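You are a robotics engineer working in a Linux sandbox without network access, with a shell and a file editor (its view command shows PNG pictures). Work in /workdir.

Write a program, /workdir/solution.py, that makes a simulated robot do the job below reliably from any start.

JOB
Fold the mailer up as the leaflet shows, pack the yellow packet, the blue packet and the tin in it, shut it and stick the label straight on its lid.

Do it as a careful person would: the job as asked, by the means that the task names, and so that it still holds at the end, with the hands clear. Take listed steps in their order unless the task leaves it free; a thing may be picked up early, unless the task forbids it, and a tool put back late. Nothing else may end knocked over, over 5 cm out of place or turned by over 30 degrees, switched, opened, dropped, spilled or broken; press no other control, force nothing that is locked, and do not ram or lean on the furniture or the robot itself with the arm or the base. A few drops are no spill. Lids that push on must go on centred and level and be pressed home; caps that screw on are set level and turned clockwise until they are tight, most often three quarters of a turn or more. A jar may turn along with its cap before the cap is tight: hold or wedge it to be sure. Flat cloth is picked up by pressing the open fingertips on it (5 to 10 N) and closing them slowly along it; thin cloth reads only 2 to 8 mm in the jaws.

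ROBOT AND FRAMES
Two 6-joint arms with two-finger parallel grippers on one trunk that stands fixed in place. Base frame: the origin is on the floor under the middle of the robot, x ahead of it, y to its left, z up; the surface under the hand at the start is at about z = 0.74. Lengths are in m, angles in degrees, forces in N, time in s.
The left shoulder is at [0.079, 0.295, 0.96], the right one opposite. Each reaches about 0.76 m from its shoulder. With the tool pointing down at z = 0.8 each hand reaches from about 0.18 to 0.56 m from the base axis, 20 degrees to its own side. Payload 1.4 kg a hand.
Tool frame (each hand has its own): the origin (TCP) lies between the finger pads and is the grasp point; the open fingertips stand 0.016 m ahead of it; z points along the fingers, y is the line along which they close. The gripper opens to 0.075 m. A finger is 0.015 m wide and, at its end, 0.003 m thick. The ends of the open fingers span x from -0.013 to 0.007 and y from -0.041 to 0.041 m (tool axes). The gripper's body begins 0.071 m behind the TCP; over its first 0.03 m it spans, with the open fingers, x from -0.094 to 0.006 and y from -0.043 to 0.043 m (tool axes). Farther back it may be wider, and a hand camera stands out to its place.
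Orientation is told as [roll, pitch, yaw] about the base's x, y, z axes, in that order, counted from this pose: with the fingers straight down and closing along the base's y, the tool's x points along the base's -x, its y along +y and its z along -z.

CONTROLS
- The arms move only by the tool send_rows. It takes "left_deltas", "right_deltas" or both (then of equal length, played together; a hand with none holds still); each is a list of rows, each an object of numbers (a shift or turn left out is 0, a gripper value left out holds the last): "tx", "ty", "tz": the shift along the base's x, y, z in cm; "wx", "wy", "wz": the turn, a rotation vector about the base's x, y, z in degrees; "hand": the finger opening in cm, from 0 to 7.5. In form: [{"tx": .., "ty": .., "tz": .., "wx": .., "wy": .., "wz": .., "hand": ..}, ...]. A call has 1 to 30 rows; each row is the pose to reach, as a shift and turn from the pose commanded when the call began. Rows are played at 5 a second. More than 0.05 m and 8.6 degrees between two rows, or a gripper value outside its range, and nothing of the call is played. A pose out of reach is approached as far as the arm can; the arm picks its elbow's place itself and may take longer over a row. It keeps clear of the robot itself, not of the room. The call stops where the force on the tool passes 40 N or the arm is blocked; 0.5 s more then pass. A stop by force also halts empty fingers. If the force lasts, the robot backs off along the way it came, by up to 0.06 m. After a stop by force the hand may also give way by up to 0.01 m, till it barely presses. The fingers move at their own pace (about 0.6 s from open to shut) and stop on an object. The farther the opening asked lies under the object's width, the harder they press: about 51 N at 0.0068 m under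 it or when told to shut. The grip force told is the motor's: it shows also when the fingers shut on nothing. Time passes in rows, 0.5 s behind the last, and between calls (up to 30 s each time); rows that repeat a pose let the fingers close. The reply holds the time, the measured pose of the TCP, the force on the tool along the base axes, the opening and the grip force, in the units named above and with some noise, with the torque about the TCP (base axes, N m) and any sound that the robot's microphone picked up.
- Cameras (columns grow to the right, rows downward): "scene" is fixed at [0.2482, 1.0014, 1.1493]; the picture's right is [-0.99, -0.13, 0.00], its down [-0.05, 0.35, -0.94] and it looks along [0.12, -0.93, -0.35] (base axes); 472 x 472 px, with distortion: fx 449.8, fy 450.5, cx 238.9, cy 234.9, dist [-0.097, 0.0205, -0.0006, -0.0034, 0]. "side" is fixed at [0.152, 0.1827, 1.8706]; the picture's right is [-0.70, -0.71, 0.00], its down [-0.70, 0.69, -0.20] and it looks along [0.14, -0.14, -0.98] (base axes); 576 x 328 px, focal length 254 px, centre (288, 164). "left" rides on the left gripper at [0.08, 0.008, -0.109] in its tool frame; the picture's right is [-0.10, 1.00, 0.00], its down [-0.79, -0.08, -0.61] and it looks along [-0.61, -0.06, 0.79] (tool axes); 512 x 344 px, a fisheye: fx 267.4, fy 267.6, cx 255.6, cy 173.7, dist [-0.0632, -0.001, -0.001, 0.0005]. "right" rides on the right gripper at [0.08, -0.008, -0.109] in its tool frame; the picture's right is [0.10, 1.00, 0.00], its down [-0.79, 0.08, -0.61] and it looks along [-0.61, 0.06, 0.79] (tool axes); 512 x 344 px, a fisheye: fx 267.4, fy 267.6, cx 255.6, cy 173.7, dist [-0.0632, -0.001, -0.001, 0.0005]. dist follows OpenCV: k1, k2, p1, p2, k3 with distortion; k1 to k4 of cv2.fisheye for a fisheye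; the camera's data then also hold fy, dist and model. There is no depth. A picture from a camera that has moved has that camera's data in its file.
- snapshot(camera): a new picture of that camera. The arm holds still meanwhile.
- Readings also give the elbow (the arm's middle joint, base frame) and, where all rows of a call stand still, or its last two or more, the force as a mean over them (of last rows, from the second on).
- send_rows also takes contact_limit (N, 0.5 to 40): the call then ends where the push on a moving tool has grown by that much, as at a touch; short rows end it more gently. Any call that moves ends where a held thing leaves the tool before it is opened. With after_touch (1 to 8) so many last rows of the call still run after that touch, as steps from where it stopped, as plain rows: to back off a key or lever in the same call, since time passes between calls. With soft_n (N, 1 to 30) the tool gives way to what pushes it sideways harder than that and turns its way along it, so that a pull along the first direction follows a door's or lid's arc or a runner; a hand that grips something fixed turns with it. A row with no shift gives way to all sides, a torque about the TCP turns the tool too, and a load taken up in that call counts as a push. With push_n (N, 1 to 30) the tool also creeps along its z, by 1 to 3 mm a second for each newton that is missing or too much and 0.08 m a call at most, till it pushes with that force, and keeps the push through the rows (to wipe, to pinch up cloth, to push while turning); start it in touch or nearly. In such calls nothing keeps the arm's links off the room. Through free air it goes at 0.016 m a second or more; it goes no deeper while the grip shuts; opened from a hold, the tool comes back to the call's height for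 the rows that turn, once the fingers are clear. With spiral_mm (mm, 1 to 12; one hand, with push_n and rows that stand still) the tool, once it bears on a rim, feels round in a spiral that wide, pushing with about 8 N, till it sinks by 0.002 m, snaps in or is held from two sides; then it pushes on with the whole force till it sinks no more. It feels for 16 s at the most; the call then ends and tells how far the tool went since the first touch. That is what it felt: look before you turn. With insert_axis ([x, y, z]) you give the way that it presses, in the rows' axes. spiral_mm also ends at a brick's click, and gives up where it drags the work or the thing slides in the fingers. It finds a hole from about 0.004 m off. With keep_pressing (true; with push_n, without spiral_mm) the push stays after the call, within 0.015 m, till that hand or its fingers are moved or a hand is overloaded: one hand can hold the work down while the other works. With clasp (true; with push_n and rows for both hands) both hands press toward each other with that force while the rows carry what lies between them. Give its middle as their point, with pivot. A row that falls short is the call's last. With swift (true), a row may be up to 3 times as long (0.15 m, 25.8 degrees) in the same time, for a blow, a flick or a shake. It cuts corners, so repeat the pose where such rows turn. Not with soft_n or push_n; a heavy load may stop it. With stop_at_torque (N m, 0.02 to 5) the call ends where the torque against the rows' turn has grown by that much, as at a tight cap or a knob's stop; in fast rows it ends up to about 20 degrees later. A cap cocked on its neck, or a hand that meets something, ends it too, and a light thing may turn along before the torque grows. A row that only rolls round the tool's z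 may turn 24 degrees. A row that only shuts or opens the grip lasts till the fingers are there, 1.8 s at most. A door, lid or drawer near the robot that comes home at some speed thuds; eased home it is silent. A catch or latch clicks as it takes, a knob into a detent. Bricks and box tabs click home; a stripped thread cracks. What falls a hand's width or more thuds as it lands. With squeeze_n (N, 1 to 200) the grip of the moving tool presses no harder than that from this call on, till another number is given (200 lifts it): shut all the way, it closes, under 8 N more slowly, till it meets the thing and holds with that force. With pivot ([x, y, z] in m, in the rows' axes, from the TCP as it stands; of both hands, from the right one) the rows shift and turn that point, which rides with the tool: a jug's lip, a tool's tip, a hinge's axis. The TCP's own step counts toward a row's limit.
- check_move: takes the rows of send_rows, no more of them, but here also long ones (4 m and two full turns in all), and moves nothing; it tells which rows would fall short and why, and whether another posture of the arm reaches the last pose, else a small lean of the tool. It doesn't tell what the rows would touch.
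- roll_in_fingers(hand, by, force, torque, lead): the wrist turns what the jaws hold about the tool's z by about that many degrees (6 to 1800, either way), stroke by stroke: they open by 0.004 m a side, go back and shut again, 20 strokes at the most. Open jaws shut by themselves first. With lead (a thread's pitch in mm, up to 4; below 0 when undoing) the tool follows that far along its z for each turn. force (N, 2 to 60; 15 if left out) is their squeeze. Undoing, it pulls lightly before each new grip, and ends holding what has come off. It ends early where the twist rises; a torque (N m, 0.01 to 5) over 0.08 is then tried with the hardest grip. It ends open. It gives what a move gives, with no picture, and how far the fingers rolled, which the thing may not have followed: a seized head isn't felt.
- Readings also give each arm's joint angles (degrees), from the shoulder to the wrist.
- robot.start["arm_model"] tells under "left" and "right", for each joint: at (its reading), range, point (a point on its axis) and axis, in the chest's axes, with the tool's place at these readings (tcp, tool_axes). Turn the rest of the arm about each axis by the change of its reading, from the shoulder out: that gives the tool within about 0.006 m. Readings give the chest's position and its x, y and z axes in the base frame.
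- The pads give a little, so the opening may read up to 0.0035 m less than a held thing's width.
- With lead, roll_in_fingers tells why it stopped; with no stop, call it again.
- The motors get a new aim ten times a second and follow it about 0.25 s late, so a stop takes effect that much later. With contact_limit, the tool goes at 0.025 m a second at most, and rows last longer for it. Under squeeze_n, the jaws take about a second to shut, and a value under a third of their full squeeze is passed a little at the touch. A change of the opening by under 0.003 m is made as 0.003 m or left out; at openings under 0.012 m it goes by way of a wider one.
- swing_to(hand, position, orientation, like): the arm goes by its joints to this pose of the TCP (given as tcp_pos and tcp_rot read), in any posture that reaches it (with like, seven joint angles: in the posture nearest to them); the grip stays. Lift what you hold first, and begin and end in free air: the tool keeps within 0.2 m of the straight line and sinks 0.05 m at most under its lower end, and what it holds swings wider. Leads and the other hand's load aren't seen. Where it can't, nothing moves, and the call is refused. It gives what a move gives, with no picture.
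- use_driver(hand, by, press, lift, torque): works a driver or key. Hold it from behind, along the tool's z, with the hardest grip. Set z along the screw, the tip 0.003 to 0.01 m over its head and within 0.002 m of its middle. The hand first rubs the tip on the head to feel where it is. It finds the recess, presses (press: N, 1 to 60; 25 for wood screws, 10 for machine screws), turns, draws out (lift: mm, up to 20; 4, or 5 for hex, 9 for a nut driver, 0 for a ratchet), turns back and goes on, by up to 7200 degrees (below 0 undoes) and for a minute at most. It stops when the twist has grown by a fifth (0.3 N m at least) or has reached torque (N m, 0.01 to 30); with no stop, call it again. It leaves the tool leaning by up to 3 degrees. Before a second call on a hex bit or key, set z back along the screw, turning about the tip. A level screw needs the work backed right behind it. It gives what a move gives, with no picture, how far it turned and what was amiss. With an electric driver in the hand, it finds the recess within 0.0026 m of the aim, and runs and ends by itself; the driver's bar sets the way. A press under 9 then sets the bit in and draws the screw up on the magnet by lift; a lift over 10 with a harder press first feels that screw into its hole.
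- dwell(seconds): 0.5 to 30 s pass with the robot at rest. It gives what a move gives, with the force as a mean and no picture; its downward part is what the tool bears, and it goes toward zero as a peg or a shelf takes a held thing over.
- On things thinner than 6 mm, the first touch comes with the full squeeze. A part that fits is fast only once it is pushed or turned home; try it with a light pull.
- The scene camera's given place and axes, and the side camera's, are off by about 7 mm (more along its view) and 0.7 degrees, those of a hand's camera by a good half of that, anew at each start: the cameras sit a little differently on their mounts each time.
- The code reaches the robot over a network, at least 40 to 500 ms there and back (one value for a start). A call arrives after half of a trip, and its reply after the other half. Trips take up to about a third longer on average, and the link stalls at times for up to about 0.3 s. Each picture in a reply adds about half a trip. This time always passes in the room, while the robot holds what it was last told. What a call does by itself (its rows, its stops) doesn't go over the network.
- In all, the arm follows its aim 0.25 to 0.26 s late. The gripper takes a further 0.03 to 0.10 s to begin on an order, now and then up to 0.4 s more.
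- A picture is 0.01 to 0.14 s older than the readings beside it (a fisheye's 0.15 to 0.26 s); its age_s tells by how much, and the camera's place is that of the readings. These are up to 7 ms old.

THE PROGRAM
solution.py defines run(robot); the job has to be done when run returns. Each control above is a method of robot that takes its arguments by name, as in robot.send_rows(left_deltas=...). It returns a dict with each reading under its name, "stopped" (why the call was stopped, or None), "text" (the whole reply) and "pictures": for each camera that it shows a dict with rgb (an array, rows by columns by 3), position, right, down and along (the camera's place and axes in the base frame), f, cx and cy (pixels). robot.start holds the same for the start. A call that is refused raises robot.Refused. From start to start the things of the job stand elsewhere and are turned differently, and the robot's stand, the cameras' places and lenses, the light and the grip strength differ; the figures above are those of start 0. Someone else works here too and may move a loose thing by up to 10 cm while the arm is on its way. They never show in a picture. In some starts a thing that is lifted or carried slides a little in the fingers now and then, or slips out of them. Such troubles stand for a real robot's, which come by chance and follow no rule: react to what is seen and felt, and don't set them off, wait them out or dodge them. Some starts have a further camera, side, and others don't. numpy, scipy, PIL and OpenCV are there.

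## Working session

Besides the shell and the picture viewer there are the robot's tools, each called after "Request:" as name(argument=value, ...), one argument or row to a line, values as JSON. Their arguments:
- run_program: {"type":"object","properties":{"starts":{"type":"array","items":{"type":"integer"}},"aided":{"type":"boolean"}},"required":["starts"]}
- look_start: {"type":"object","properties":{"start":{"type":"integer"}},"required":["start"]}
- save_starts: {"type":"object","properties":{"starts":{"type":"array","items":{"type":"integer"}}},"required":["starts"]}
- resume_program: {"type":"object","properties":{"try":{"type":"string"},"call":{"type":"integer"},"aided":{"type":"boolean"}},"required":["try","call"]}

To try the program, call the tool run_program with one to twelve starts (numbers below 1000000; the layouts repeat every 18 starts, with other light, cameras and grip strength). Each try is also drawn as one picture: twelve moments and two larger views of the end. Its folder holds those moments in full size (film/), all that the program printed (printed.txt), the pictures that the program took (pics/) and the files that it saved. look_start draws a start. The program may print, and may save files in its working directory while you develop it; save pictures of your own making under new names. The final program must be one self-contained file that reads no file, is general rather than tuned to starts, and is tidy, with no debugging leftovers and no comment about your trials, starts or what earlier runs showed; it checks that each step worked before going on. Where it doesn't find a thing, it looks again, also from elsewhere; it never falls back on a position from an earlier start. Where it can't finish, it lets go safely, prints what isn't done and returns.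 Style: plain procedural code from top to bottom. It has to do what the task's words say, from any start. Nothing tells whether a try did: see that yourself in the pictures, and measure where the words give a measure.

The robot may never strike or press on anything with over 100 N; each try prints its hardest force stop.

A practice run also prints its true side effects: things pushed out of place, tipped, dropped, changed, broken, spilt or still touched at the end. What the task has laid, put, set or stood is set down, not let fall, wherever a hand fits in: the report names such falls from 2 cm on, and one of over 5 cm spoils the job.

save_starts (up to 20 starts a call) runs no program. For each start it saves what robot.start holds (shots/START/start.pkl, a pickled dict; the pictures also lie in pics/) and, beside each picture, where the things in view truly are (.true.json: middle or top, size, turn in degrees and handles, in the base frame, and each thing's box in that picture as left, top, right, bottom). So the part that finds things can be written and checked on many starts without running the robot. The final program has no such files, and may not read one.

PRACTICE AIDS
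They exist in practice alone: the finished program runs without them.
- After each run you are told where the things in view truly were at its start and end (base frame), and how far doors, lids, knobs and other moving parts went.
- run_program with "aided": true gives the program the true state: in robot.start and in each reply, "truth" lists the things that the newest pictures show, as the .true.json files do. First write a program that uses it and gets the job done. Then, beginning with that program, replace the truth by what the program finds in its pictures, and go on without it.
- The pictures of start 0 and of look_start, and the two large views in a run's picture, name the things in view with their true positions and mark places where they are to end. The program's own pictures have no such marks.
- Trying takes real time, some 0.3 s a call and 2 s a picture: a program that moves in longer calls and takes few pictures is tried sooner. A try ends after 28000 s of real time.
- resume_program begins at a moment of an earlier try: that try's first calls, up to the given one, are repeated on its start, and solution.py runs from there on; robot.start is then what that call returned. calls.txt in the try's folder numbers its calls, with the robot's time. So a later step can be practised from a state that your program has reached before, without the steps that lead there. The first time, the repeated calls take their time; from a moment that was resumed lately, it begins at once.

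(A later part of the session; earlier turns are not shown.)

```bash
cd /workdir && for r in 034 041 042 050 053 055 057 058; do echo == $r; grep -v '^!!' runs/${r}_start5/printed.txt | cut -c1-150 | head -24; done 2>/dev/null | head -190
```

```text
== 034
lifted r t=141 [ -28.3 -124.9    9.7] err [-0.3  0.4 -2.5] F [ 0.5 -4.1 -1.3] w40.3 lid=1 bw=1 | [0.397, -0.002, 0.745] 6.0 t2
swung r t=144 [ -27.7 -125.3   10.7] err [ 0.3 -0.  -1.5] F [ 2.4 -3.6 -1.5] w40.3 lid=1 bw=1 | [0.397, -0.002, 0.745] 6.0 t2
held r t=157 [ -27.5 -104.8    9.9] err [ 0.5  0.2 -0.1] F [-0.6 -0.  -2.6] w40.2 fw=15 bw=1 lid=1 | [0.399, -0.002, 0.743] 7.0 t1
up r t=160 [-28.  -57.6  48.4] err [-0.  -3.6 -5. ] F [ 1.4 -4.2 -0.1] w40.2 fw=85 | [0.399, -0.001, 0.741] 7.0 t0
over r t=177 [-10.  -18.9  29. ] err [  0.  -10.    1.6] F [-1.7 -4.7  9.9] w0.0 fw=140 lfe=-11 rfe=-11 | [0.399, -0.002, 0.741] 7.0 t0
done r t=180 [-10.2 -15.6  28.9] err [-0.2 -6.6  1.5] F [-1.5 -3.3  7.4] w0.0 fw=141 lfe=-10 rfe=-10 | [0.399, 0.002, 0.741] 7.0 t0
CK front 68
lifted l t=192 [ -1.3 300.   12.6] err [-1.3  0.1 -0.8] F [-0.4  3.6 -1.3] w40.3 fw=142 lfe=-10 lid=2 rfe=-10 bw=1 | [0.399, 0.002, 0.741] 7.0 t0
swung l t=195 [  1.  300.2  12.7] err [ 1.   0.4 -0.7] F [ 1.6  3.4 -1.2] w40.3 fw=142 lfe=-11 lid=2 rfe=-11 bw=1 | [0.399, 0.002, 0.741] 7.0 t0
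up l t=203 [ -0.6 -28.6 205.7] err [-0.6 -0.2  0.4] F [-1.7  1.7  0.1] w40.0 fw=141 tf=4 bw=106 lid=9 lfe=-11 rfe=-11 | [0.399, 0.003, 0.741] 6.0 t0
off l t=206 [ -1.8 191.4 238.3] err [-1.8 -0.1 -1.3] F [-0.8 -0.5 -0.8] w40.0 fw=141 lfe=-11 tf=1 bw=46 rfe=-11 | [0.399, 0.004, 0.741] 6.0 t0
behind l t=212 [ -0.1 104.   24.5] err [-0.1 -1.  -1.5] F [0.1 0.6 1.2] w0.0 fw=141 bw=46 lid=1 lfe=-11 rfe=-11 | [0.399, 0.004, 0.741] 6.0 t0
over l t=214 [-0.9 87.9 42.1] err [-0.9  2.3 -4.4] F [ 0.6  0.6 -1.6] w0.0 fw=141 bw=56 lid=1 lfe=-11 rfe=-11 | [0.399, 0.004, 0.741] 6.0 t0
over l t=215 [-0.9 68.9 50.6] err [-0.9  0.6 -3.9] F [-0.6  2.1 -2.1] w0.0 fw=142 bw=78 lid=1 lfe=-11 rfe=-11 | [0.399, 0.004, 0.741] 6.0 t0
over l t=217 [-0.9 53.2 52.5] err [-0.9  3.9 -3.7] F [ 0.1  2.6 -1.2] w0.0 fw=142 bw=96 lid=1 lfe=-11 rfe=-11 | [0.399, 0.004, 0.741] 6.0 t0
over l t=219 [-1.  39.6 49.2] err [-1.   4.4 -3.9] F [-1.7  3.4  1.7] w0.0 fw=142 bw=111 lid=1 lfe=-11 rfe=-11 | [0.399, 0.004, 0.741] 6.0 t0
over l t=220 [-0.9 27.7 42.2] err [-0.9  5.3 -4.2] F [-1.6  3.8  1.8] w0.0 fw=141 bw=127 lid=1 lfe=-10 rfe=-10 | [0.399, 0.004, 0.741] 6.0 t0
over l t=222 [-0.7 20.1 39. ] err [-0.7  2.9 -3.3] F [-1.1  2.6  1.8] w0.0 fw=118 bw=134 lid=1 lfe=-1 tf=1 rfe=-1 | [0.4, 0.002, 0.741] 6.0 t0
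over l t=224 [-0.2 14.7 37.4] err [-0.2  2.9  0.6] F [-0.8  3.4  4.8] w0.0 bw=136 fw=100 lid=1 lfe=-1 lbe=-2 rbe=-2 rfe=-1 tf=1 | [0.401, -0.002, 0.74
over l t=226 [ 3.5  1.9 33.9] err [ 3.5 -2.6  8.4] F [-1.5  2.6  7.3] w0.0 bw=138 fw=84 lid=1 lfe=-1 tf=1 lbe=-5 rbe=-5 rfe=-1 | [0.406, -0.015, 0.741
done l t=232 [-10.6 126.5  94.4] err [-3.2  1.7  0.3] F [-0.6 -0.6 -1.2] w0.0 fw=84 lid=1 lfe=-1 tf=1 bw=76 rfe=-1 lbe=-1 | [0.405, -0.027, 0.741] 7.0
CK back 91
== 041
free l t297 -76,-51,92 e -2,-1,-1 F 1,-1,-2 w44.9 rbe=75 fw=85 |399 166 741 -81 t0
lid l t312 -61,85,159 e 1,-3,1 F -0,-0,1 w2.1 lid=8 rbe=75 bw=79 |412 168 742 -81 t0
upright l t314 -62,53,159 e 0,7,1 F -0,2,3 w2.1 rbe=75 bw=93 |409 167 741 -81 t0
CK lid 116
tilted l t320 -62,43,168 e 1,7,10 F 2,-3,7 w2.1 lid=3 bw=93 |408 170 766 -81 t10
under r t324 225,-25,12 e -0,-1,-4 F 1,1,-1 w0.0 riw=5 rwt=5 lid=3 row=7 bw=91 rbe=75 |404 168 742 -80 t0
raised r t326 196,-26,74 e -1,-2,-2 F 1,-0,-1 w0.0 riw=11 rwt=12 lid=7 row=26 rbe=77 bw=87 |400 167 742 -80 t0
raised r t329 79,-25,128 e -3,-1,1 F 2,-1,0 w0.0 riw=6 rwt=7 lid=6 row=90 rbe=90 fw=81 |399 167 741 -80 t0
roll 12 r t331 96,-22,106 e -1,-2,-1 F 1,0,1 w58.1 riw=10 rwt=11 lid=6 row=90 rbe=90 fw=81 |399 167 741 -80 t0
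roll 50 r t333 88,-18,98 e 10,2,5 F 6,-2,3 w60.8 rwt=30 riw=12 row=90 lid=5 rbe=90 fw=81 bw=88 |400 168 741 -79 t0
roll 90 r t335 106,-3,90 e 31,19,17 F 10,-2,7 w60.4 rwt=24 riw=5 row=90 lid=5 rbe=90 fw=81 |404 174 741 -77 t0
roll 115 r t337 105,2,88 e 31,26,30 F 14,-5,9 w56.4 rwt=19 riw=5 row=90 lid=8 rbe=90 fw=81 |405 177 742 -76 t0
roll 140 r t339 98,4,85 e 21,28,40 F 11,-4,11 w41.4 rwt=19 riw=5 row=90 rbe=90 lid=10 fw=81 bw=84 |405 177 742 -76 t0
roll 180 r t340 85,7,82 e -4,31,45 F 1,1,11 w10.8 rwt=19 row=90 rbe=90 lid=8 fw=81 bw=86 |405 177 742 -77 t0
CK pinch 128
8 r t343 83,7,83 e -5,31,46 F 3,-2,11 w8.2 rwt=18 row=90 rfe=90 rbe=90 lid=8 fw=81 |406 178 741 -77 t0
30 r t344 93,7,82 e 4,31,45 F 6,-3,11 w29.7 rwt=19 row=90 rfe=90 rbe=90 lid=8 fw=81 |406 178 742 -77 t0
CK side 131
== 042
set l t317 -62,53,159 e -0,-1,1 F 0,-2,5 w2.1 rbe=75 rfe=80 |409 167 742 -81 t0
tilted l t322 -61,57,168 e 1,3,10 F 2,-2,6 w2.1 lid=4 bw=87 |410 169 766 -81 t10
under r t326 227,-27,13 e 2,-3,-3 F 0,0,-1 w0.0 riw=4 rwt=4 row=8 rfe=80 bw=89 rbe=75 |409 168 742 -81 t0
raised r t328 197,-26,73 e -0,-2,-3 F 1,1,-1 w0.0 riw=11 rwt=12 lid=4 row=25 rfe=80 rbe=76 |409 168 741 -81 t0
raised r t331 79,-24,130 e -3,0,3 F 1,-2,0 w0.0 riw=6 rwt=7 lid=5 rfe=90 row=90 rbe=90 fw=81 |409 168 741 -81 t0
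roll 12 r t333 97,-21,111 e -5,-2,2 F 0,0,1 w75.0 riw=11 rwt=12 lid=5 rfe=90 row=90 rbe=90 fw=81 |409 168 741 -81 t0
roll 35 r t335 85,-21,105 e 0,-2,-0 F 2,-0,1 w74.9 riw=14 rwt=26 rfe=90 lid=5 row=90 rbe=90 fw=81 |409 168 741 -81 t0
roll 60 r t337 71,-22,91 e -1,-2,-1 F 3,-2,1 w74.9 rwt=52 riw=14 rfe=90 row=90 lid=5 rbe=90 fw=81 |409 168 741 -81 t0
roll 90 r t339 68,-24,71 e 1,-2,-2 F 3,-2,2 w75.0 rwt=72 riw=24 rfe=90 row=90 rbe=90 lid=5 fw=81 |409 168 741 -81 t0
roll 115 r t340 67,-25,54 e -1,-2,1 F 3,-3,2 w68.3 rfe=90 riw=42 rwt=76 row=90 rbe=90 lid=5 fw=82 |409 168 741 -81 t0
roll 140 r t342 69,-23,42 e -6,1,3 F 1,-1,2 w47.9 rfe=90 riw=56 rwt=79 row=90 rbe=90 fw=82 lid=5 bw=86 |409 168 741 -81 t0
roll 160 r t344 77,-23,36 e -5,1,1 F -2,1,1 w30.0 rfe=90 riw=74 row=90 rwt=82 rbe=90 lid=5 fw=82 bw=86 |409 168 741 -81 t0
#DBG stop left stopped in row 3 (right hand): the held thing left the tool; the commanded pose is now the measured one []
#DBG stop right stopped in row 3 (right hand): the held thing left the tool; the commanded pose is now the measured one []
roll 180 r t346 86,-22,36 e 0,0,0 F -2,2,-0 w14.5 rfe=89 riw=105 row=90 rwt=69 rbe=89 lid=4 fw=83 |410 167 742 -81 t0
CK pinch 131
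8 r t347 87,-22,36 e 1,1,-1 F -2,2,0 w8.7 rfe=90 riw=110 row=90 rwt=70 rbe=90 lid=4 fw=83 |410 169 742 -81 t0
30 r t349 85,-21,36 e -1,1,-0 F -1,0,-0 w29.7 rfe=89 riw=96 row=89 rwt=67 rbe=89 lid=4 fw=83 |410 168 742 -81 t0
CK side 133
== 050
hold r t441 89,12,38 e 1,2,2 F 2,-2,1 w8.7 riw=91 row=90 rwt=90 rbe=90 rfe=90 lid=3 bw=89 |416 172 741 -81 t0
free l t445 -94,46,222 e -0,-1,1 F 1,-3,-2 w45.5 riw=91 row=90 rwt=90 rbe=90 rfe=90 bw=89 fw=88 |416 172 742 -81 t0
carried r t451 85,12,38 e -2,2,2 F -3,2,2 w8.7 riw=91 row=90 rwt=90 rbe=90 rfe=90 bw=89 fw=88 |401 124 743 -82 t1
CK swap 180
ear l t460 -89,-20,25 e -1,-3,-2 F -2,-2,1 w0.0 riw=91 row=90 lfe=93 rwt=90 rbe=90 rfe=90 |405 120 742 -83 t1
ear l t464 -63,-23,17 e -5,6,2 F -3,-0,2 w0.0 riw=91 row=90 lfe=135 rwt=90 rbe=90 rfe=90 fw=88 |404 117 741 -83 t0
ear l t475 -87,15,26 e 1,-2,-1 F -2,1,-1 w0.0 riw=91 row=90 rwt=90 lbe=90 rbe=90 rfe=90 lfe=75 |403 116 742 -82 t0
ear l t478 -60,27,11 e -1,-2,-4 F -1,-1,0 w0.0 riw=91 row=90 rwt=90 lbe=134 rbe=90 rfe=90 lfe=75 bw=89 |403 116 741 -82 t0
ears l t480 -158,17,46 e -0,-0,-1 F 1,-1,-0 w0.0 riw=91 row=90 rwt=90 rbe=90 rfe=90 lbe=74 lfe=75 |403 116 741 -82 t0
CK ears 190
tilted r t486 87,11,37 e 3,2,1 F -1,2,3 w8.7 riw=91 row=90 rwt=89 rbe=90 rfe=90 bw=89 fw=88 |403 115 755 -82 t9
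under l t490 -225,-26,14 e 0,-2,-2 F -1,1,-1 w0.0 riw=91 row=90 rwt=89 rbe=90 rfe=90 liw=5 lwt=5 bw=89 fw=88 |403 116 741 -82 t0
raised l t492 -197,-24,72 e -0,0,-4 F -1,0,-2 w0.0 riw=90 row=90 rwt=90 rbe=90 liw=14 rfe=90 lwt=19 bw=88 fw=88 |403 116 742 -82 t0
raised l t495 -78,-25,126 e 4,-1,-1 F -1,2,-0 w0.0 riw=91 row=90 rwt=90 rbe=90 rfe=90 lfe=75 bw=86 fw=87 |403 116 741 -83 t0
roll 12 l t496 -97,-22,109 e 5,-3,-1 F 1,-1,1 w74.9 riw=91 row=90 rwt=90 rbe=90 rfe=90 lfe=75 lbe=74 bw=86 |403 116 741 -83 t0
roll 35 l t498 -80,-21,105 e 5,-2,-1 F -1,2,0 w74.9 riw=91 row=90 rwt=90 rbe=90 rfe=90 lfe=75 lbe=74 bw=87 |403 116 741 -83 t0
roll 60 l t499 -70,-24,88 e 1,-5,-4 F -0,3,-1 w74.9 riw=91 row=90 rwt=90 rbe=90 rfe=90 lfe=75 lbe=74 fw=87 |403 116 741 -83 t0
roll 90 l t501 -70,-28,67 e -3,-6,-5 F -1,-0,-0 w74.9 riw=91 row=90 rwt=90 rbe=90 rfe=90 lfe=75 lbe=74 fw=87 low=7 |403 116 741 -83 t0
roll 115 l t502 -71,-29,48 e -3,-6,-5 F -1,-0,1 w67.9 riw=91 row=90 rwt=90 rbe=90 lfe=75 rfe=90 fw=87 lbe=74 low=7 |403 116 741 -83 t0
roll 140 l t504 -77,-26,35 e -2,-2,-3 F 0,1,0 w47.8 riw=91 row=90 lfe=78 rwt=90 rbe=90 rfe=90 lbe=74 low=7 fw=88 |403 116 741 -83 t0
roll 160 l t505 -85,-28,31 e -3,-4,-4 F -0,-0,0 w29.8 riw=91 row=90 lfe=79 rwt=90 rbe=90 rfe=90 low=7 lbe=74 fw=88 lwt=28 |403 116 741 -83 t0
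roll 176 l t507 -90,-26,35 e -2,-2,-2 F 1,-0,1 w15.8 riw=91 row=90 lfe=80 rwt=90 rbe=90 rfe=90 low=7 lbe=74 fw=88 lwt=28 |403 116 741 -83 t0
CK rolled 204
levered l t511 -95,17,24 e -2,-0,-0 F -1,-1,1 w15.8 riw=91 row=90 rwt=90 rbe=90 lbe=65 lfe=84 rfe=90 low=7 lwt=28 |404 117 741 -83 t0
== 053
tilted r t494 86,-15,49 e 2,3,1 F -2,3,1 w8.8 fw=88 bw=89 |405 120 756 -82 t9
under l t498 -220,-24,16 e 5,0,0 F -1,0,-1 w0.0 liw=5 lwt=6 fw=88 low=10 |403 120 741 -82 t0
raised l t500 -193,-24,78 e 4,-0,2 F -2,1,-1 w0.0 liw=8 lwt=9 fw=88 low=32 |403 120 741 -82 t0
raised l t503 -79,-25,128 e 3,-1,1 F -2,2,-0 w0.0 liw=8 lwt=9 fw=88 |403 120 741 -82 t0
roll 12 l t505 -95,-21,113 e 7,-2,4 F 0,2,1 w74.7 liw=12 lwt=13 lfe=96 low=90 |403 120 741 -82 t0
roll 35 l t506 -80,-21,107 e 4,-2,2 F -1,1,1 w74.6 liw=14 lwt=29 lfe=96 low=90 |403 120 741 -82 t0
roll 60 l t508 -67,-22,93 e 4,-2,1 F 1,2,0 w74.6 liw=14 lwt=51 lfe=96 low=90 |403 120 741 -82 t0
roll 90 l t510 -63,-25,73 e 4,-3,1 F -1,-3,1 w74.7 liw=13 lwt=79 lfe=96 low=90 lbe=95 |403 120 741 -82 t0
roll 115 l t511 -65,-26,53 e 4,-3,0 F -1,0,3 w67.7 liw=15 lfe=96 lwt=98 low=90 lbe=95 |403 120 741 -82 t0
roll 140 l t512 -70,-25,40 e 5,-1,2 F 1,-1,4 w47.8 lfe=95 liw=34 lwt=99 low=90 lbe=95 |403 119 741 -82 t0
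roll 160 l t514 -78,-24,36 e 5,-0,1 F 1,1,1 w29.6 lfe=94 liw=54 low=90 lwt=99 lbe=94 |403 118 741 -82 t0
#DBG stop left stopped in row 1 (left hand): the held thing left the tool; the commanded pose is now the measured one []
#DBG stop right stopped in row 1 (left hand): the held thing left the tool; the commanded pose is now the measured one []
roll 176 l t517 -88,-25,36 e 0,-1,-1 F 2,2,1 w16.0 lfe=90 liw=110 low=90 lwt=69 lbe=90 |404 120 742 -82 t0
CK rolled 209
free r t522 165,-51,100 e 1,-2,-4 F -1,2,-0 w39.8 lfe=90 liw=110 low=90 lwt=69 lbe=90 fw=88 |404 120 741 -82 t0
levered l t526 -90,19,26 e 3,2,2 F -1,-1,1 w13.8 low=90 liw=111 lbe=90 lfe=90 lwt=69 bw=89 fw=88 |412 118 742 -77 t0
hooked l t529 -75,-41,78 e 2,-2,-4 F -0,0,14 w14.1 low=90 liw=100 lbe=90 lfe=90 lwt=80 bw=89 fw=89 |412 118 741 -77 t0
home l t532 -92,-47,75 e -5,-7,-9 F 0,3,17 w23.1 low=90 liw=93 lbe=90 lfe=90 lwt=87 bw=89 |400 113 765 -84 t15
clicks 2
seated l t535 -86,19,25 e 1,2,0 F -1,-0,-1 w22.5 liw=93 low=90 lbe=90 lwt=87 lfe=90 bw=89 fw=89 |396 123 741 -85 t0
CK seated 217
== 055
leant r t548 44,113,113 e -1,-7,2 F 2,-4,3 w0.0 lid=-50 |397 120 742 -84 t0
lean r t551 146,-14,147 e 1,-2,-4 F -1,2,-2 w0.0  |397 120 742 -84 t0
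CK lean 226
picked l t569 -320,-46,5 e -0,-3,-1 F 0,-0,0 w44.6 lid=-24 |397 120 741 -84 t0
set l t585 -0,-3,7 e -0,-3,-1 F 0,-0,4 w44.6  |397 120 741 -84 t0
packed l t590 -269,-1,78 e 1,-1,3 F 0,1,-0 w54.6 lid=-24 |395 120 741 -84 t0
picked l t599 -173,188,3 e 1,1,-2 F -0,-0,0 w44.5 lid=-24 |395 120 741 -84 t0
set l t613 -1,-2,22 e -1,-2,-2 F -1,-1,3 w44.5  |395 120 741 -84 t0
packed l t618 -270,-1,75 e -0,-1,-1 F 0,-2,-0 w54.5 lid=-24 |395 120 741 -84 t0
picked l t634 -373,130,4 e -0,-1,-1 F -0,1,1 w45.4 lid=-24 |395 120 741 -84 t0
set l t654 -0,-4,38 e -0,-4,-2 F -0,0,3 w45.4  |395 120 741 -84 t0
packed l t659 -273,-4,74 e -3,-4,-1 F -0,-2,-0 w54.4 lid=-24 |395 120 741 -84 t0
[([0.395, 0.123, 0.767], 96.0, 0), ([0.393, 0.112, 0.751], -83.0, 0), ([0.395, 0.114, 0.783], -83.0, 0)]
CK packed 258
round l t670 -65,77,121 e 1,-1,0 F -0,0,1 w75.0 lid=-24 |395 120 741 -84 t0
gripped l t672 -66,55,127 e 0,1,1 F -0,2,0 w2.7  |397 119 742 -84 t0
lid l t674 -66,54,126 e -0,0,-0 F 0,0,4 w2.7  |396 120 741 -84 t0
tuck r t685 42,48,166 e 4,31,21 F 2,1,4 w0.0 llw=5 tf=17 lid=6 |394 124 741 -88 t0
tucked r t689 159,8,205 e 1,-5,-4 F -1,3,-0 w0.0 llw=3 tf=5 |393 116 742 -85 t0
CK tuck 267
wing r t698 40,34,131 e 3,-1,-5 F 1,-1,1 w0.0 rlw=158 tf=5 |395 117 742 -84 t0
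winged r t702 157,8,124 e 3,-2,-2 F -2,2,-0 w0.0 rlw=87 tf=5 |395 118 742 -84 t0
CK rwing 271
front r t711 32,-58,46 e 2,-3,-5 F 1,0,5 w2.3 tf=5 |394 118 742 -84 t0
== 057
tuck 15 6.0 r t687 28,22,223 e -2,-16,-12 F -1,7,1 w0.0 llw=5 tf=12 lid=7 |396 124 742 -89 t0
tuck 35 2.3 r t689 30,24,223 e -0,0,-5 F -2,6,1 w0.0 llw=5 tf=10 lid=7 |396 123 741 -89 t0
tuck 55 2.0 r t691 30,22,222 e 0,13,6 F -1,5,3 w0.0 llw=5 tf=13 lid=7 |396 123 741 -89 t0
tuck 55 4.4 r t692 30,17,219 e 0,9,4 F -1,5,3 w0.0 llw=4 tf=15 lid=8 |397 123 741 -89 t0
tuck 55 6.0 r t694 31,11,215 e 1,4,-1 F -1,5,4 w0.0 llw=4 tf=26 lid=8 |397 123 741 -89 t0
tuck 75 6.3 r t695 38,-7,187 e 8,-5,-12 F -0,3,5 w0.0 tf=85 lid=3 |399 120 742 -86 t0
tuck 95 3.8 r t697 36,-13,163 e 6,-10,-16 F -1,1,2 w0.0 tf=109 |401 120 741 -85 t0
tuck 117 2.0 r t699 31,-3,155 e 1,-5,-3 F 1,-1,2 w0.0 tf=118 |401 119 742 -84 t0
tuck 140 2.0 r t701 31,12,138 e 1,-2,-1 F 2,-3,1 w0.0 tf=138 |401 119 741 -84 t0
tucked r t705 162,3,209 e 2,-5,-3 F -1,-3,-2 w0.0 tf=74 |401 119 741 -84 t0
CK tuck 276
wing r t713 40,35,132 e 4,-2,-4 F 1,-1,1 w0.0 rlw=164 tf=74 |402 119 741 -84 t0
winged r t718 155,8,123 e 1,-2,-3 F -0,0,-1 w0.0 rlw=91 tf=74 |401 119 741 -84 t0
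CK rwing 280
front r t726 30,-57,49 e 0,-2,-2 F 1,0,6 w2.4 tf=74 rlw=91 |401 120 741 -84 t0
free l t730 -152,49,189 e -1,1,1 F 1,2,-0 w40.2 rlw=91 lid=4 |401 120 742 -84 t0
wing l t743 -37,52,134 e -0,2,-2 F -1,-1,1 w0.0 llw=164 lid=-11 tf=74 |401 119 741 -84 t0
winged l t748 -155,10,126 e -1,1,-0 F 2,-2,1 w0.0 llw=91 rlw=90 lid=-3 |401 119 742 -84 t0
CK lwing 290
over l t759 -10,29,148 e 0,-9,1 F 0,-1,2 w65.1 tf=120 lid=6 llw=91 rlw=90 |402 120 741 -84 t0
shut 3 l t761 -10,18,145 e -0,-10,-4 F 0,1,1 w46.3 tf=123 lid=12 llw=91 rlw=90 |402 121 741 -84 t0
shut 20 l t763 -12,7,142 e -2,-3,-3 F 1,2,2 w37.4 tf=130 lid=15 llw=90 rlw=90 |392 121 741 -83 t0
shut 40 l t765 -11,-11,127 e -1,0,0 F 1,2,2 w37.4 tf=131 lid=34 llw=90 rlw=90 |392 121 741 -83 t0
shut 50 l t767 -10,-19,116 e 0,1,2 F 0,0,3 w37.4 tf=131 lid=44 llw=90 rlw=90 |392 121 741 -83 t0
== 058
over l t759 -9,29,149 e 1,-9,1 F 0,-1,2 w65.1 tf=119 lid=6 llw=91 rlw=90 |402 120 741 -84 t0
shut 5 l t760 -13,11,145 e -3,-12,-5 F 1,3,1 w52.4 tf=116 lid=14 llw=91 rlw=90 |401 123 741 -83 t0
shut 22 l t762 -12,3,142 e -2,-1,-3 F -0,1,1 w43.4 tf=124 lid=17 llw=91 rlw=90 |393 122 741 -82 t0
shut 40 l t764 -11,-13,126 e -1,0,-0 F 1,2,2 w43.2 tf=125 lid=34 llw=91 rlw=90 |393 122 741 -82 t0
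shut 52 l t766 -11,-22,113 e -1,2,2 F 1,1,3 w43.3 tf=125 lid=46 llw=91 rlw=90 |393 122 741 -82 t0
shut 65 l t768 -10,-26,98 e -0,5,4 F -1,-1,4 w43.4 tf=126 lid=57 llw=91 rlw=90 |394 122 741 -82 t0
shut 66 l t771 -10,-26,103 e -0,8,6 F -1,-2,4 w43.4 tf=120 lid=56 llw=91 rlw=90 |395 121 741 -82 t0
shut 68 l t773 -9,-25,107 e 1,11,6 F -1,-3,4 w43.4 tf=112 lid=58 llw=91 rlw=90 |397 120 741 -82 t0
shut 74 l t775 -6,-27,102 e 4,21,9 F -0,2,2 w62.1 tf=109 lid=56 llw=91 rlw=90 |397 120 741 -82 t0
shut 82 l t777 -7,-37,88 e 3,14,5 F 0,0,2 w62.1 lid=74 tf=102 llw=90 rlw=90 |394 120 741 -82 t0
shut 91 l t779 -8,-41,75 e 2,11,3 F 0,1,4 w62.1 lid=88 tf=92 llw=90 rlw=90 |394 121 741 -82 t0
pressed l t781 -9,-43,71 e 1,9,-1 F 1,1,7 w62.1 lid=92 tf=88 llw=90 rlw=90 |392 122 741 -82 t0
shut l t785 -9,-53,132 e 1,-1,0 F 0,0,-1 w62.0 lid=92 tf=88 rlw=90 llw=90 |392 122 741 -82 t0
later l t791 -7,-44,132 e 1,-1,0 F -0,-0,-1 w62.0 lid=92 tf=88 rlw=90 llw=90 |392 122 741 -82 t0
CK shut 308
```

```bash
cd /workdir && ls runs/059_start5 runs/060_start5 | head -40; cat tmp/d10.py | head -40; grep -v '^!!' runs/059_start5/printed.txt | cut -c1-130 | head -30;  grep -v '^!!' runs/060_start5/printed.txt | cut -c1-130 | head -30
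```

```text
runs/059_start5:
calls.txt
ck_above.pkl
ck_off.pkl
ck_pinch.pkl
film
film.png
pics
printed.txt
solution.py

runs/060_start5:
calls.txt
ck_above.pkl
ck_laid.pkl
ck_lifted.pkl
film
film.png
pics
printed.txt
solution.py
import sys; sys.path.insert(0,'/workdir/tools')
from design import *
L={0:(0.346,-0.384,-119),1:(0.472,-0.419,-124),2:(0.405,-0.336,-126),3:(0.467,-0.389,-78),4:(0.454,-0.413,-76),5:(0.266,-0.317,-97),6:(0.513,-0.341,-91),7:(0.261,-0.335,-97),8:(0.315,-0.349,-78),9:(0.372,-0.199,-118),10:(0.268,-0.288,-102),11:(0.467,-0.322,-115),12:(0.418,-0.37,-119),13:(0.399,-0.279,-112),14:(0.442,-0.36,-119),15:(0.566,-0.298,-123),16:(0.425,-0.234,-127),17:(0.532,-0.321,-107)}
FD=np.array([(x,-.021,z) for x in np.linspace(-.06,.06,13) for z in np.linspace(-.07,-.002,8)]+[(x,y,-.003) for x in np.linspace(-.06,.06,13) for y in np.linspace(-.021,.097,9)]+[(x,y,z) for x in(-.06,.06) for y in np.linspace(-.021,.097,7) for z in(-.03,-.06)])
def lgrasp(beta,gamma,sg,y=-33):
    R=turn((1,0,0),-beta)@turn(UP,gamma)@axes((0,1,0),(sg,0,0))
    return tool((0,y,0),R)
def clear(h,T,w,P):
    V=gpoints(T,w,True); Ls=links(h,T); Q=np.vstack([V]+[np.linspace(a,b,4) for a,b,r in Ls[1:]]); r=np.r_[np.zeros(len(V)),[.04]*12]
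    e=np.c_[Q[:,0]-.145,abs(Q[:,1])-.45,abs(Q[:,2]-.865)-.03]
    return ik(h,T)[1],((np.linalg.norm(np.maximum(e,0),axis=1)+np.minimum(e.max(1),0)-r).min()*1000),((Q[:,2]-r).min()-TABLE)*1000,min(sdf(T,w,P).min(),capd(Ls[1:],P).min())
if __name__=='__main__':
  for s,l in L.items():
    lab=shifted(on_table(*l),UP*.075); P=apply(lab,FD); line=f'{s:2d} {l} '
    for h in HANDS:
        for beta in range(0,91,10):
            ok=[]
            for gamma in range(-90,91,15):
                for sg in (1,-1):
                    T=lab@lgrasp(beta,gamma,sg)
                    if ik(h,T)[1]<8: continue
                    j,p,t,f=clear(h,T,24,P)
                    if p>28 and t>12 and f>1: ok.append(f'{gamma}{"+" if sg>0 else "-"}')
            if ok: line+=f' | {h[0]} b{beta}: '+' '.join(ok); break
    print(line)
above r t804 3,-53,42 e 3,-2,-3 F 0,0,-0 w70.4  |392 122 741 -82 t0
    [0.266, -0.317, 0.815] [0.06, 0.09, 0.0] yaw -97.0 tilt 0 [0.814, 0.816]
CK above 314
down r t808 3,-54,-11 e 3,-4,-2 F 0,-0,1 w70.4  |392 122 741 -82 t0
    [0.266, -0.317, 0.815] [0.06, 0.09, 0.0] yaw -97.0 tilt 0 [0.814, 0.816]
touch r t811 3,-46,-8 e 3,-4,-3 F -0,-2,-0 w64.5  |392 122 741 -82 t0
    [0.266, -0.317, 0.815] [0.06, 0.09, 0.0] yaw -97.0 tilt 0 [0.814, 0.816]
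lift r t814 3,-45,2 e 3,-10,-3 F -0,-0,-1 w49.6  |392 122 741 -82 t0
    [0.267, -0.317, 0.82] [0.06, 0.09, 0.0] yaw -97.0 tilt 0 [0.815, 0.824]
up r t818 2,-31,9 e 2,-3,-1 F -0,1,-0 w20.2  |392 122 741 -82 t0
    [0.272, -0.318, 0.828] [0.06, 0.09, 0.0] yaw -97.0 tilt 0 [0.815, 0.841]
pinch r t821 3,-22,13 e 3,6,3 F 0,3,0 w0.2  |392 122 741 -82 t0
    [0.277, -0.318, 0.83] [0.06, 0.09, 0.0] yaw -97.0 tilt 1 [0.815, 0.845]
CK pinch 329
peel r t825 3,-21,39 e 3,-1,-1 F -1,0,-1 w0.3  |392 122 741 -82 t0
    [0.274, -0.317, 0.843] [0.06, 0.09, 0.0] yaw -97.0 tilt 40 [0.815, 0.872]
off r t830 2,29,108 e 2,-1,-2 F 0,-1,-1 w0.3  |392 122 741 -82 t0
    [0.302, -0.319, 0.897] [0.06, 0.09, 0.0] yaw -96.0 tilt 77 [0.853, 0.941]
CK off 335
[  0.4063   0.019  -82.4693]
above r t853 12,6,151 e 0,-4,-1 F 2,-1,-0 w0.3 
    [0.425, 0.015, 0.866] [0.06, 0.09, 0.0] yaw -81.0 tilt 64 [0.826, 0.907]
CK above 344
touch r t856 11,7,135 e -1,-4,-1 F 0,-0,1 w0.3 
    [0.431, 0.017, 0.853] [0.06, 0.09, 0.0] yaw -81.0 tilt 56 [0.816, 0.89]
half r t860 14,-19,106 e 2,-5,-4 F -2,1,0 w0.3 
    [0.417, 0.012, 0.838] [0.06, 0.09, 0.0] yaw -81.0 tilt 28 [0.816, 0.861]
laid r t864 13,-23,85 e 1,-2,1 F -0,0,2 w0.3 
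    [0.415, 0.013, 0.827] [0.06, 0.09, 0.0] yaw -82.0 tilt 2 [0.814, 0.84]
CK laid 353
open r t868 13,-10,83 e 1,-3,-1 F 3,-4,0 w29.5 
    [0.418, 0.014, 0.83] [0.06, 0.09, 0.0] yaw -81.0 tilt 0 [0.816, 0.845]
press r t871 13,-9,77 e 1,-2,0 F -0,0,5 w29.5 
    [0.42, 0.015, 0.828] [0.06, 0.09, 0.0] yaw -81.0 tilt 2 [0.813, 0.843]
wide r t877 11,-23,78 e -1,7,-1 F -1,3,4 w75.0 
    [0.417, 0.013, 0.814] [0.06, 0.09, 0.0] yaw -80.0 tilt 3 [0.812, 0.816]
lifted r t881 13,-32,109 e 1,-3,-6 F -3,3,-0 w75.0 
    [0.417, 0.013, 0.814] [0.06, 0.09, 0.0] yaw -80.0 tilt 2 [0.812, 0.816]
CK lifted 365
```

```bash
cd /workdir && for r in 059 060; do sed -n '/^CKPT/,$p' runs/${r}_start5/solution.py | tail -n +2; done; for r in 057 055 050; do sed -n '/^CKPT/,$p' runs/${r}_start5/solution.py | tail -n +2; done
```

```text
def lab():
    t=[x for x in S['truth'] if x['name']=='label']; return ' '.join(f"{x['centre']} {x['size']} yaw {x['yaw']} tilt {x['tilt']} {x['foot_top_z']}" for x in t)
def run(robot):
    restore(robot); robot=S['robot']; MUTE.extend(['mailer']); box=S['box']
    L=S['tcorr']@shifted(on_table(.266,-.317,-97),UP*.075)
    V=np.array([[-0.8364, 0.545, -0.0588, 0.315], [0.4492, 0.62, -0.6433, -0.1362], [-0.3141, -0.5645, -0.7634, 0.7944], [0.0, 0.0, 0.0, 1.0]]); V=pose(axes(V[:3,2],V[:3,0]),V[:3,3]+[0,0,.01])
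    R=turn((1,0,0),-76)@turn(UP,-5)@axes((0,1,0),(1,0,0)); s=-np.sign(R[1,1])
    def near(y,z,w): return (L@tool((0,y,z),R,(0,s*w/2,16)),np.zeros(3),w)
    def show(tag):
        look('left'); look('right'); S['box']=L; S['tip']['right']=np.array([0,s*width('right')/2,16])/1000; sh('right',tag); print('   ',lab()); S['box']=box; use_tip('right')
    go('right',shifted(S['aim']['right'],UP*.05),rest=0)
    glide('right',near(-50,45,70)[0],70); glide('left',shifted(V,UP*.1),75); go('left',V); show('above'); checkpoint('above')
    go('right',[near(-50,5,70),near(-50,-9,70)],step=.008); show('down')
    go('right',[near(-42,-5,64)],step=.002); show('touch')
    go('right',[near(-36,5,50)],step=.003); show('lift')
    go('right',[near(-29,10,34),near(-28,10,20)],step=.002); show('up')
    go('right',[near(-28,10,w) for w in (15,10,5,0)],rest=4); show('pinch'); checkpoint('pinch')
    go('right',[near(-20,40,0)],step=.005); show('peel')
    go('right',[near(10,70,0),near(30,110,0)],step=.008); show('off'); checkpoint('off')

def lab():
    t=[x for x in S['truth'] if x['name']=='label']; return ' '.join(f"{np.round(apply(inv(tbox()),x['centre'])*1000) if tbox() is not None else x['centre']} {x['size']} yaw {x['yaw']} tilt {x['tilt']} {x['foot_top_z']}" for x in t)
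def run(robot):
    restore(robot); robot=S['robot']; MUTE.extend(['mailer'])
    def tip(y,z,beta,w=0,down=0,side=0):
        R=turn((1,0,0),-beta)@turn(UP,-5)@axes((0,1,0),(1,0,0)); s=np.sign(R[1,1])
        return (at((12,y,75+z),R,(0,s*side*w/2,16)),-down*UP,w)
    def show(tag):
        look('left'); look('right'); sh('right',tag); print('   ',lab())
    go('left',shifted(S['aim']['left'],UP*.12),rest=0); glide('left',at((-165,0,150),lean(0,40)))
    go('left',at((-120,0,25),lean(0,45)),70,rest=0); go('left',at((10,0,25),lean(0,45)),step=.012); S['box']=S['box']@pose(p=(.1,0,0))
    go('left',[at((-120,0,40),lean(0,45)),at((-165,0,150),lean(0,40))]); look('left'); sync(); print(flat(S['box']))
    b=60; F=72; y0=46.5
    glide('right',tip(y0-F*cosd(b),F*sind(b)+15,b)[0]); show('above'); checkpoint('above')
    go('right',tip(y0-F*cosd(b),F*sind(b)-1,b),step=.004); show('touch')
    go('right',[tip(y0-r*cosd(a),r*sind(a),b) for a,r in ((50,71),(40,70.5),(30,70))],step=.005); show('half')
    go('right',[tip(y0-r*cosd(a),r*sind(a),b) for a,r in ((20,69.5),(8,69))],step=.005); show('laid'); checkpoint('laid')
    go('right',[tip(-22,9,b+w,w,0,-1) for w in (6,12,18,24,30)],step=.005); show('open')
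    go('right',[tip(8,0,95,30,0,1),tip(8,0,95,30,4,1)],step=.004); show('press')
    go('right',[tip(8,0,95,w,4,1) for w in range(33,76,3)]); show('wide')
    go('right',[tip(8,0,95,75,0,1),tip(8,40,90,75,0,1)],step=.006); show('lifted'); checkpoint('lifted')

def run(robot):
    restore(robot); robot=S['robot']; sync(); MUTE.extend(['ear','outer','inner','wall top','t wall','k wall'])
    fold_tuck(); guard(); checkpoint('tuck')
    if ang('tuck flap') and ang('tuck flap')[0]<55: return
    fold_wing('right'); guard(); checkpoint('rwing')
    grasp=at((30,-55,51),lean(180,50)); use_tip('right')
    travel('right',shifted(grasp,UP*.05-grasp[:3,2]*.02+FB(0,-.008,0)),30,rest=0); go('right',grasp,step=.02); go('right',grasp,0); go('right',(grasp,-4*UP)); sh('right','front')
    go('left',S['aim']['left'],40); draw_back('left',105); guard(); sh('left','free')
    fold_wing('left',14); checkpoint('lwing')
    go('right',grasp,30); go('right',[shifted(grasp,UP*.04-grasp[:3,2]*.03),shifted(grasp,UP*.05+FB(.13,0,0))],rest=0); guard()
    shut_lid(); look('scene')

def run(robot):
    restore(robot); robot=S['robot']; sync(); MUTE.extend(['ear','outer','inner','wall top','t wall','k wall'])
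    T=at((-87.5,5,45),astride('left',0,35)); go('left',T); go('left',T,0); go('left',(T,-4*UP))
    lean_lid(); guard()
    go('left',S['aim']['left'],40); draw_back('left',70)
    go('left',at((-190,-20,110),lean(0,20)),rest=0); guard(); checkpoint('lean')
    goods=[(.32,.433,40),(.563,.312,127),(.487,.504,121)]
    for i,g in enumerate(goods):
        pack_good(S['tcorr']@on_table(*g),i); guard()
    print([(t['centre'],t['yaw'],t['tilt']) for t in S['truth'] if t['name'] in('tin','packet')])
    checkpoint('packed')
    hold_wing(); guard(); fold_tuck(); guard(); checkpoint('tuck'); fold_wing('right'); guard(); checkpoint('rwing')
    grasp=at((30,-55,51),lean(180,50)); use_tip('right')
    travel('right',shifted(grasp,UP*.05-grasp[:3,2]*.02),30,rest=0); go('right',grasp,step=.02); go('right',grasp,0); go('right',(grasp,-4*UP)); sh('right','front')
    go('left',S['aim']['left'],40); draw_back('left',105); guard()
    fold_wing('left'); checkpoint('lwing')
    go('right',grasp,30); go('right',[shifted(grasp,UP*.04-grasp[:3,2]*.03),shifted(grasp,UP*.05+FB(.13,0,0))],rest=0); guard()
    shut_lid(); look('scene')

PLACE=(.403,.116,-83)
def run(robot):
    restore(robot); robot=S['robot']; sync()
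    go('right',at((87.5,10,36),astride('right',0,35))); go('right',S['aim']['right'],0); sh('right','hold')
    go('left',S['aim']['left'],45); draw_back('left',70); sh('left','free')
    go('left',at((-190,0,210),lean(10,25,-40)),rest=0)
    sync()
    carry('right',[on_table(*PLACE)]); sh('right','carried'); sync(); checkpoint('swap')
    fold_ears('left'); sync(); checkpoint('ears')
    fold_side('left'); checkpoint('rolled')
    print('clicks',seat_tabs('left')); sh('left','seated'); checkpoint('seated')
```

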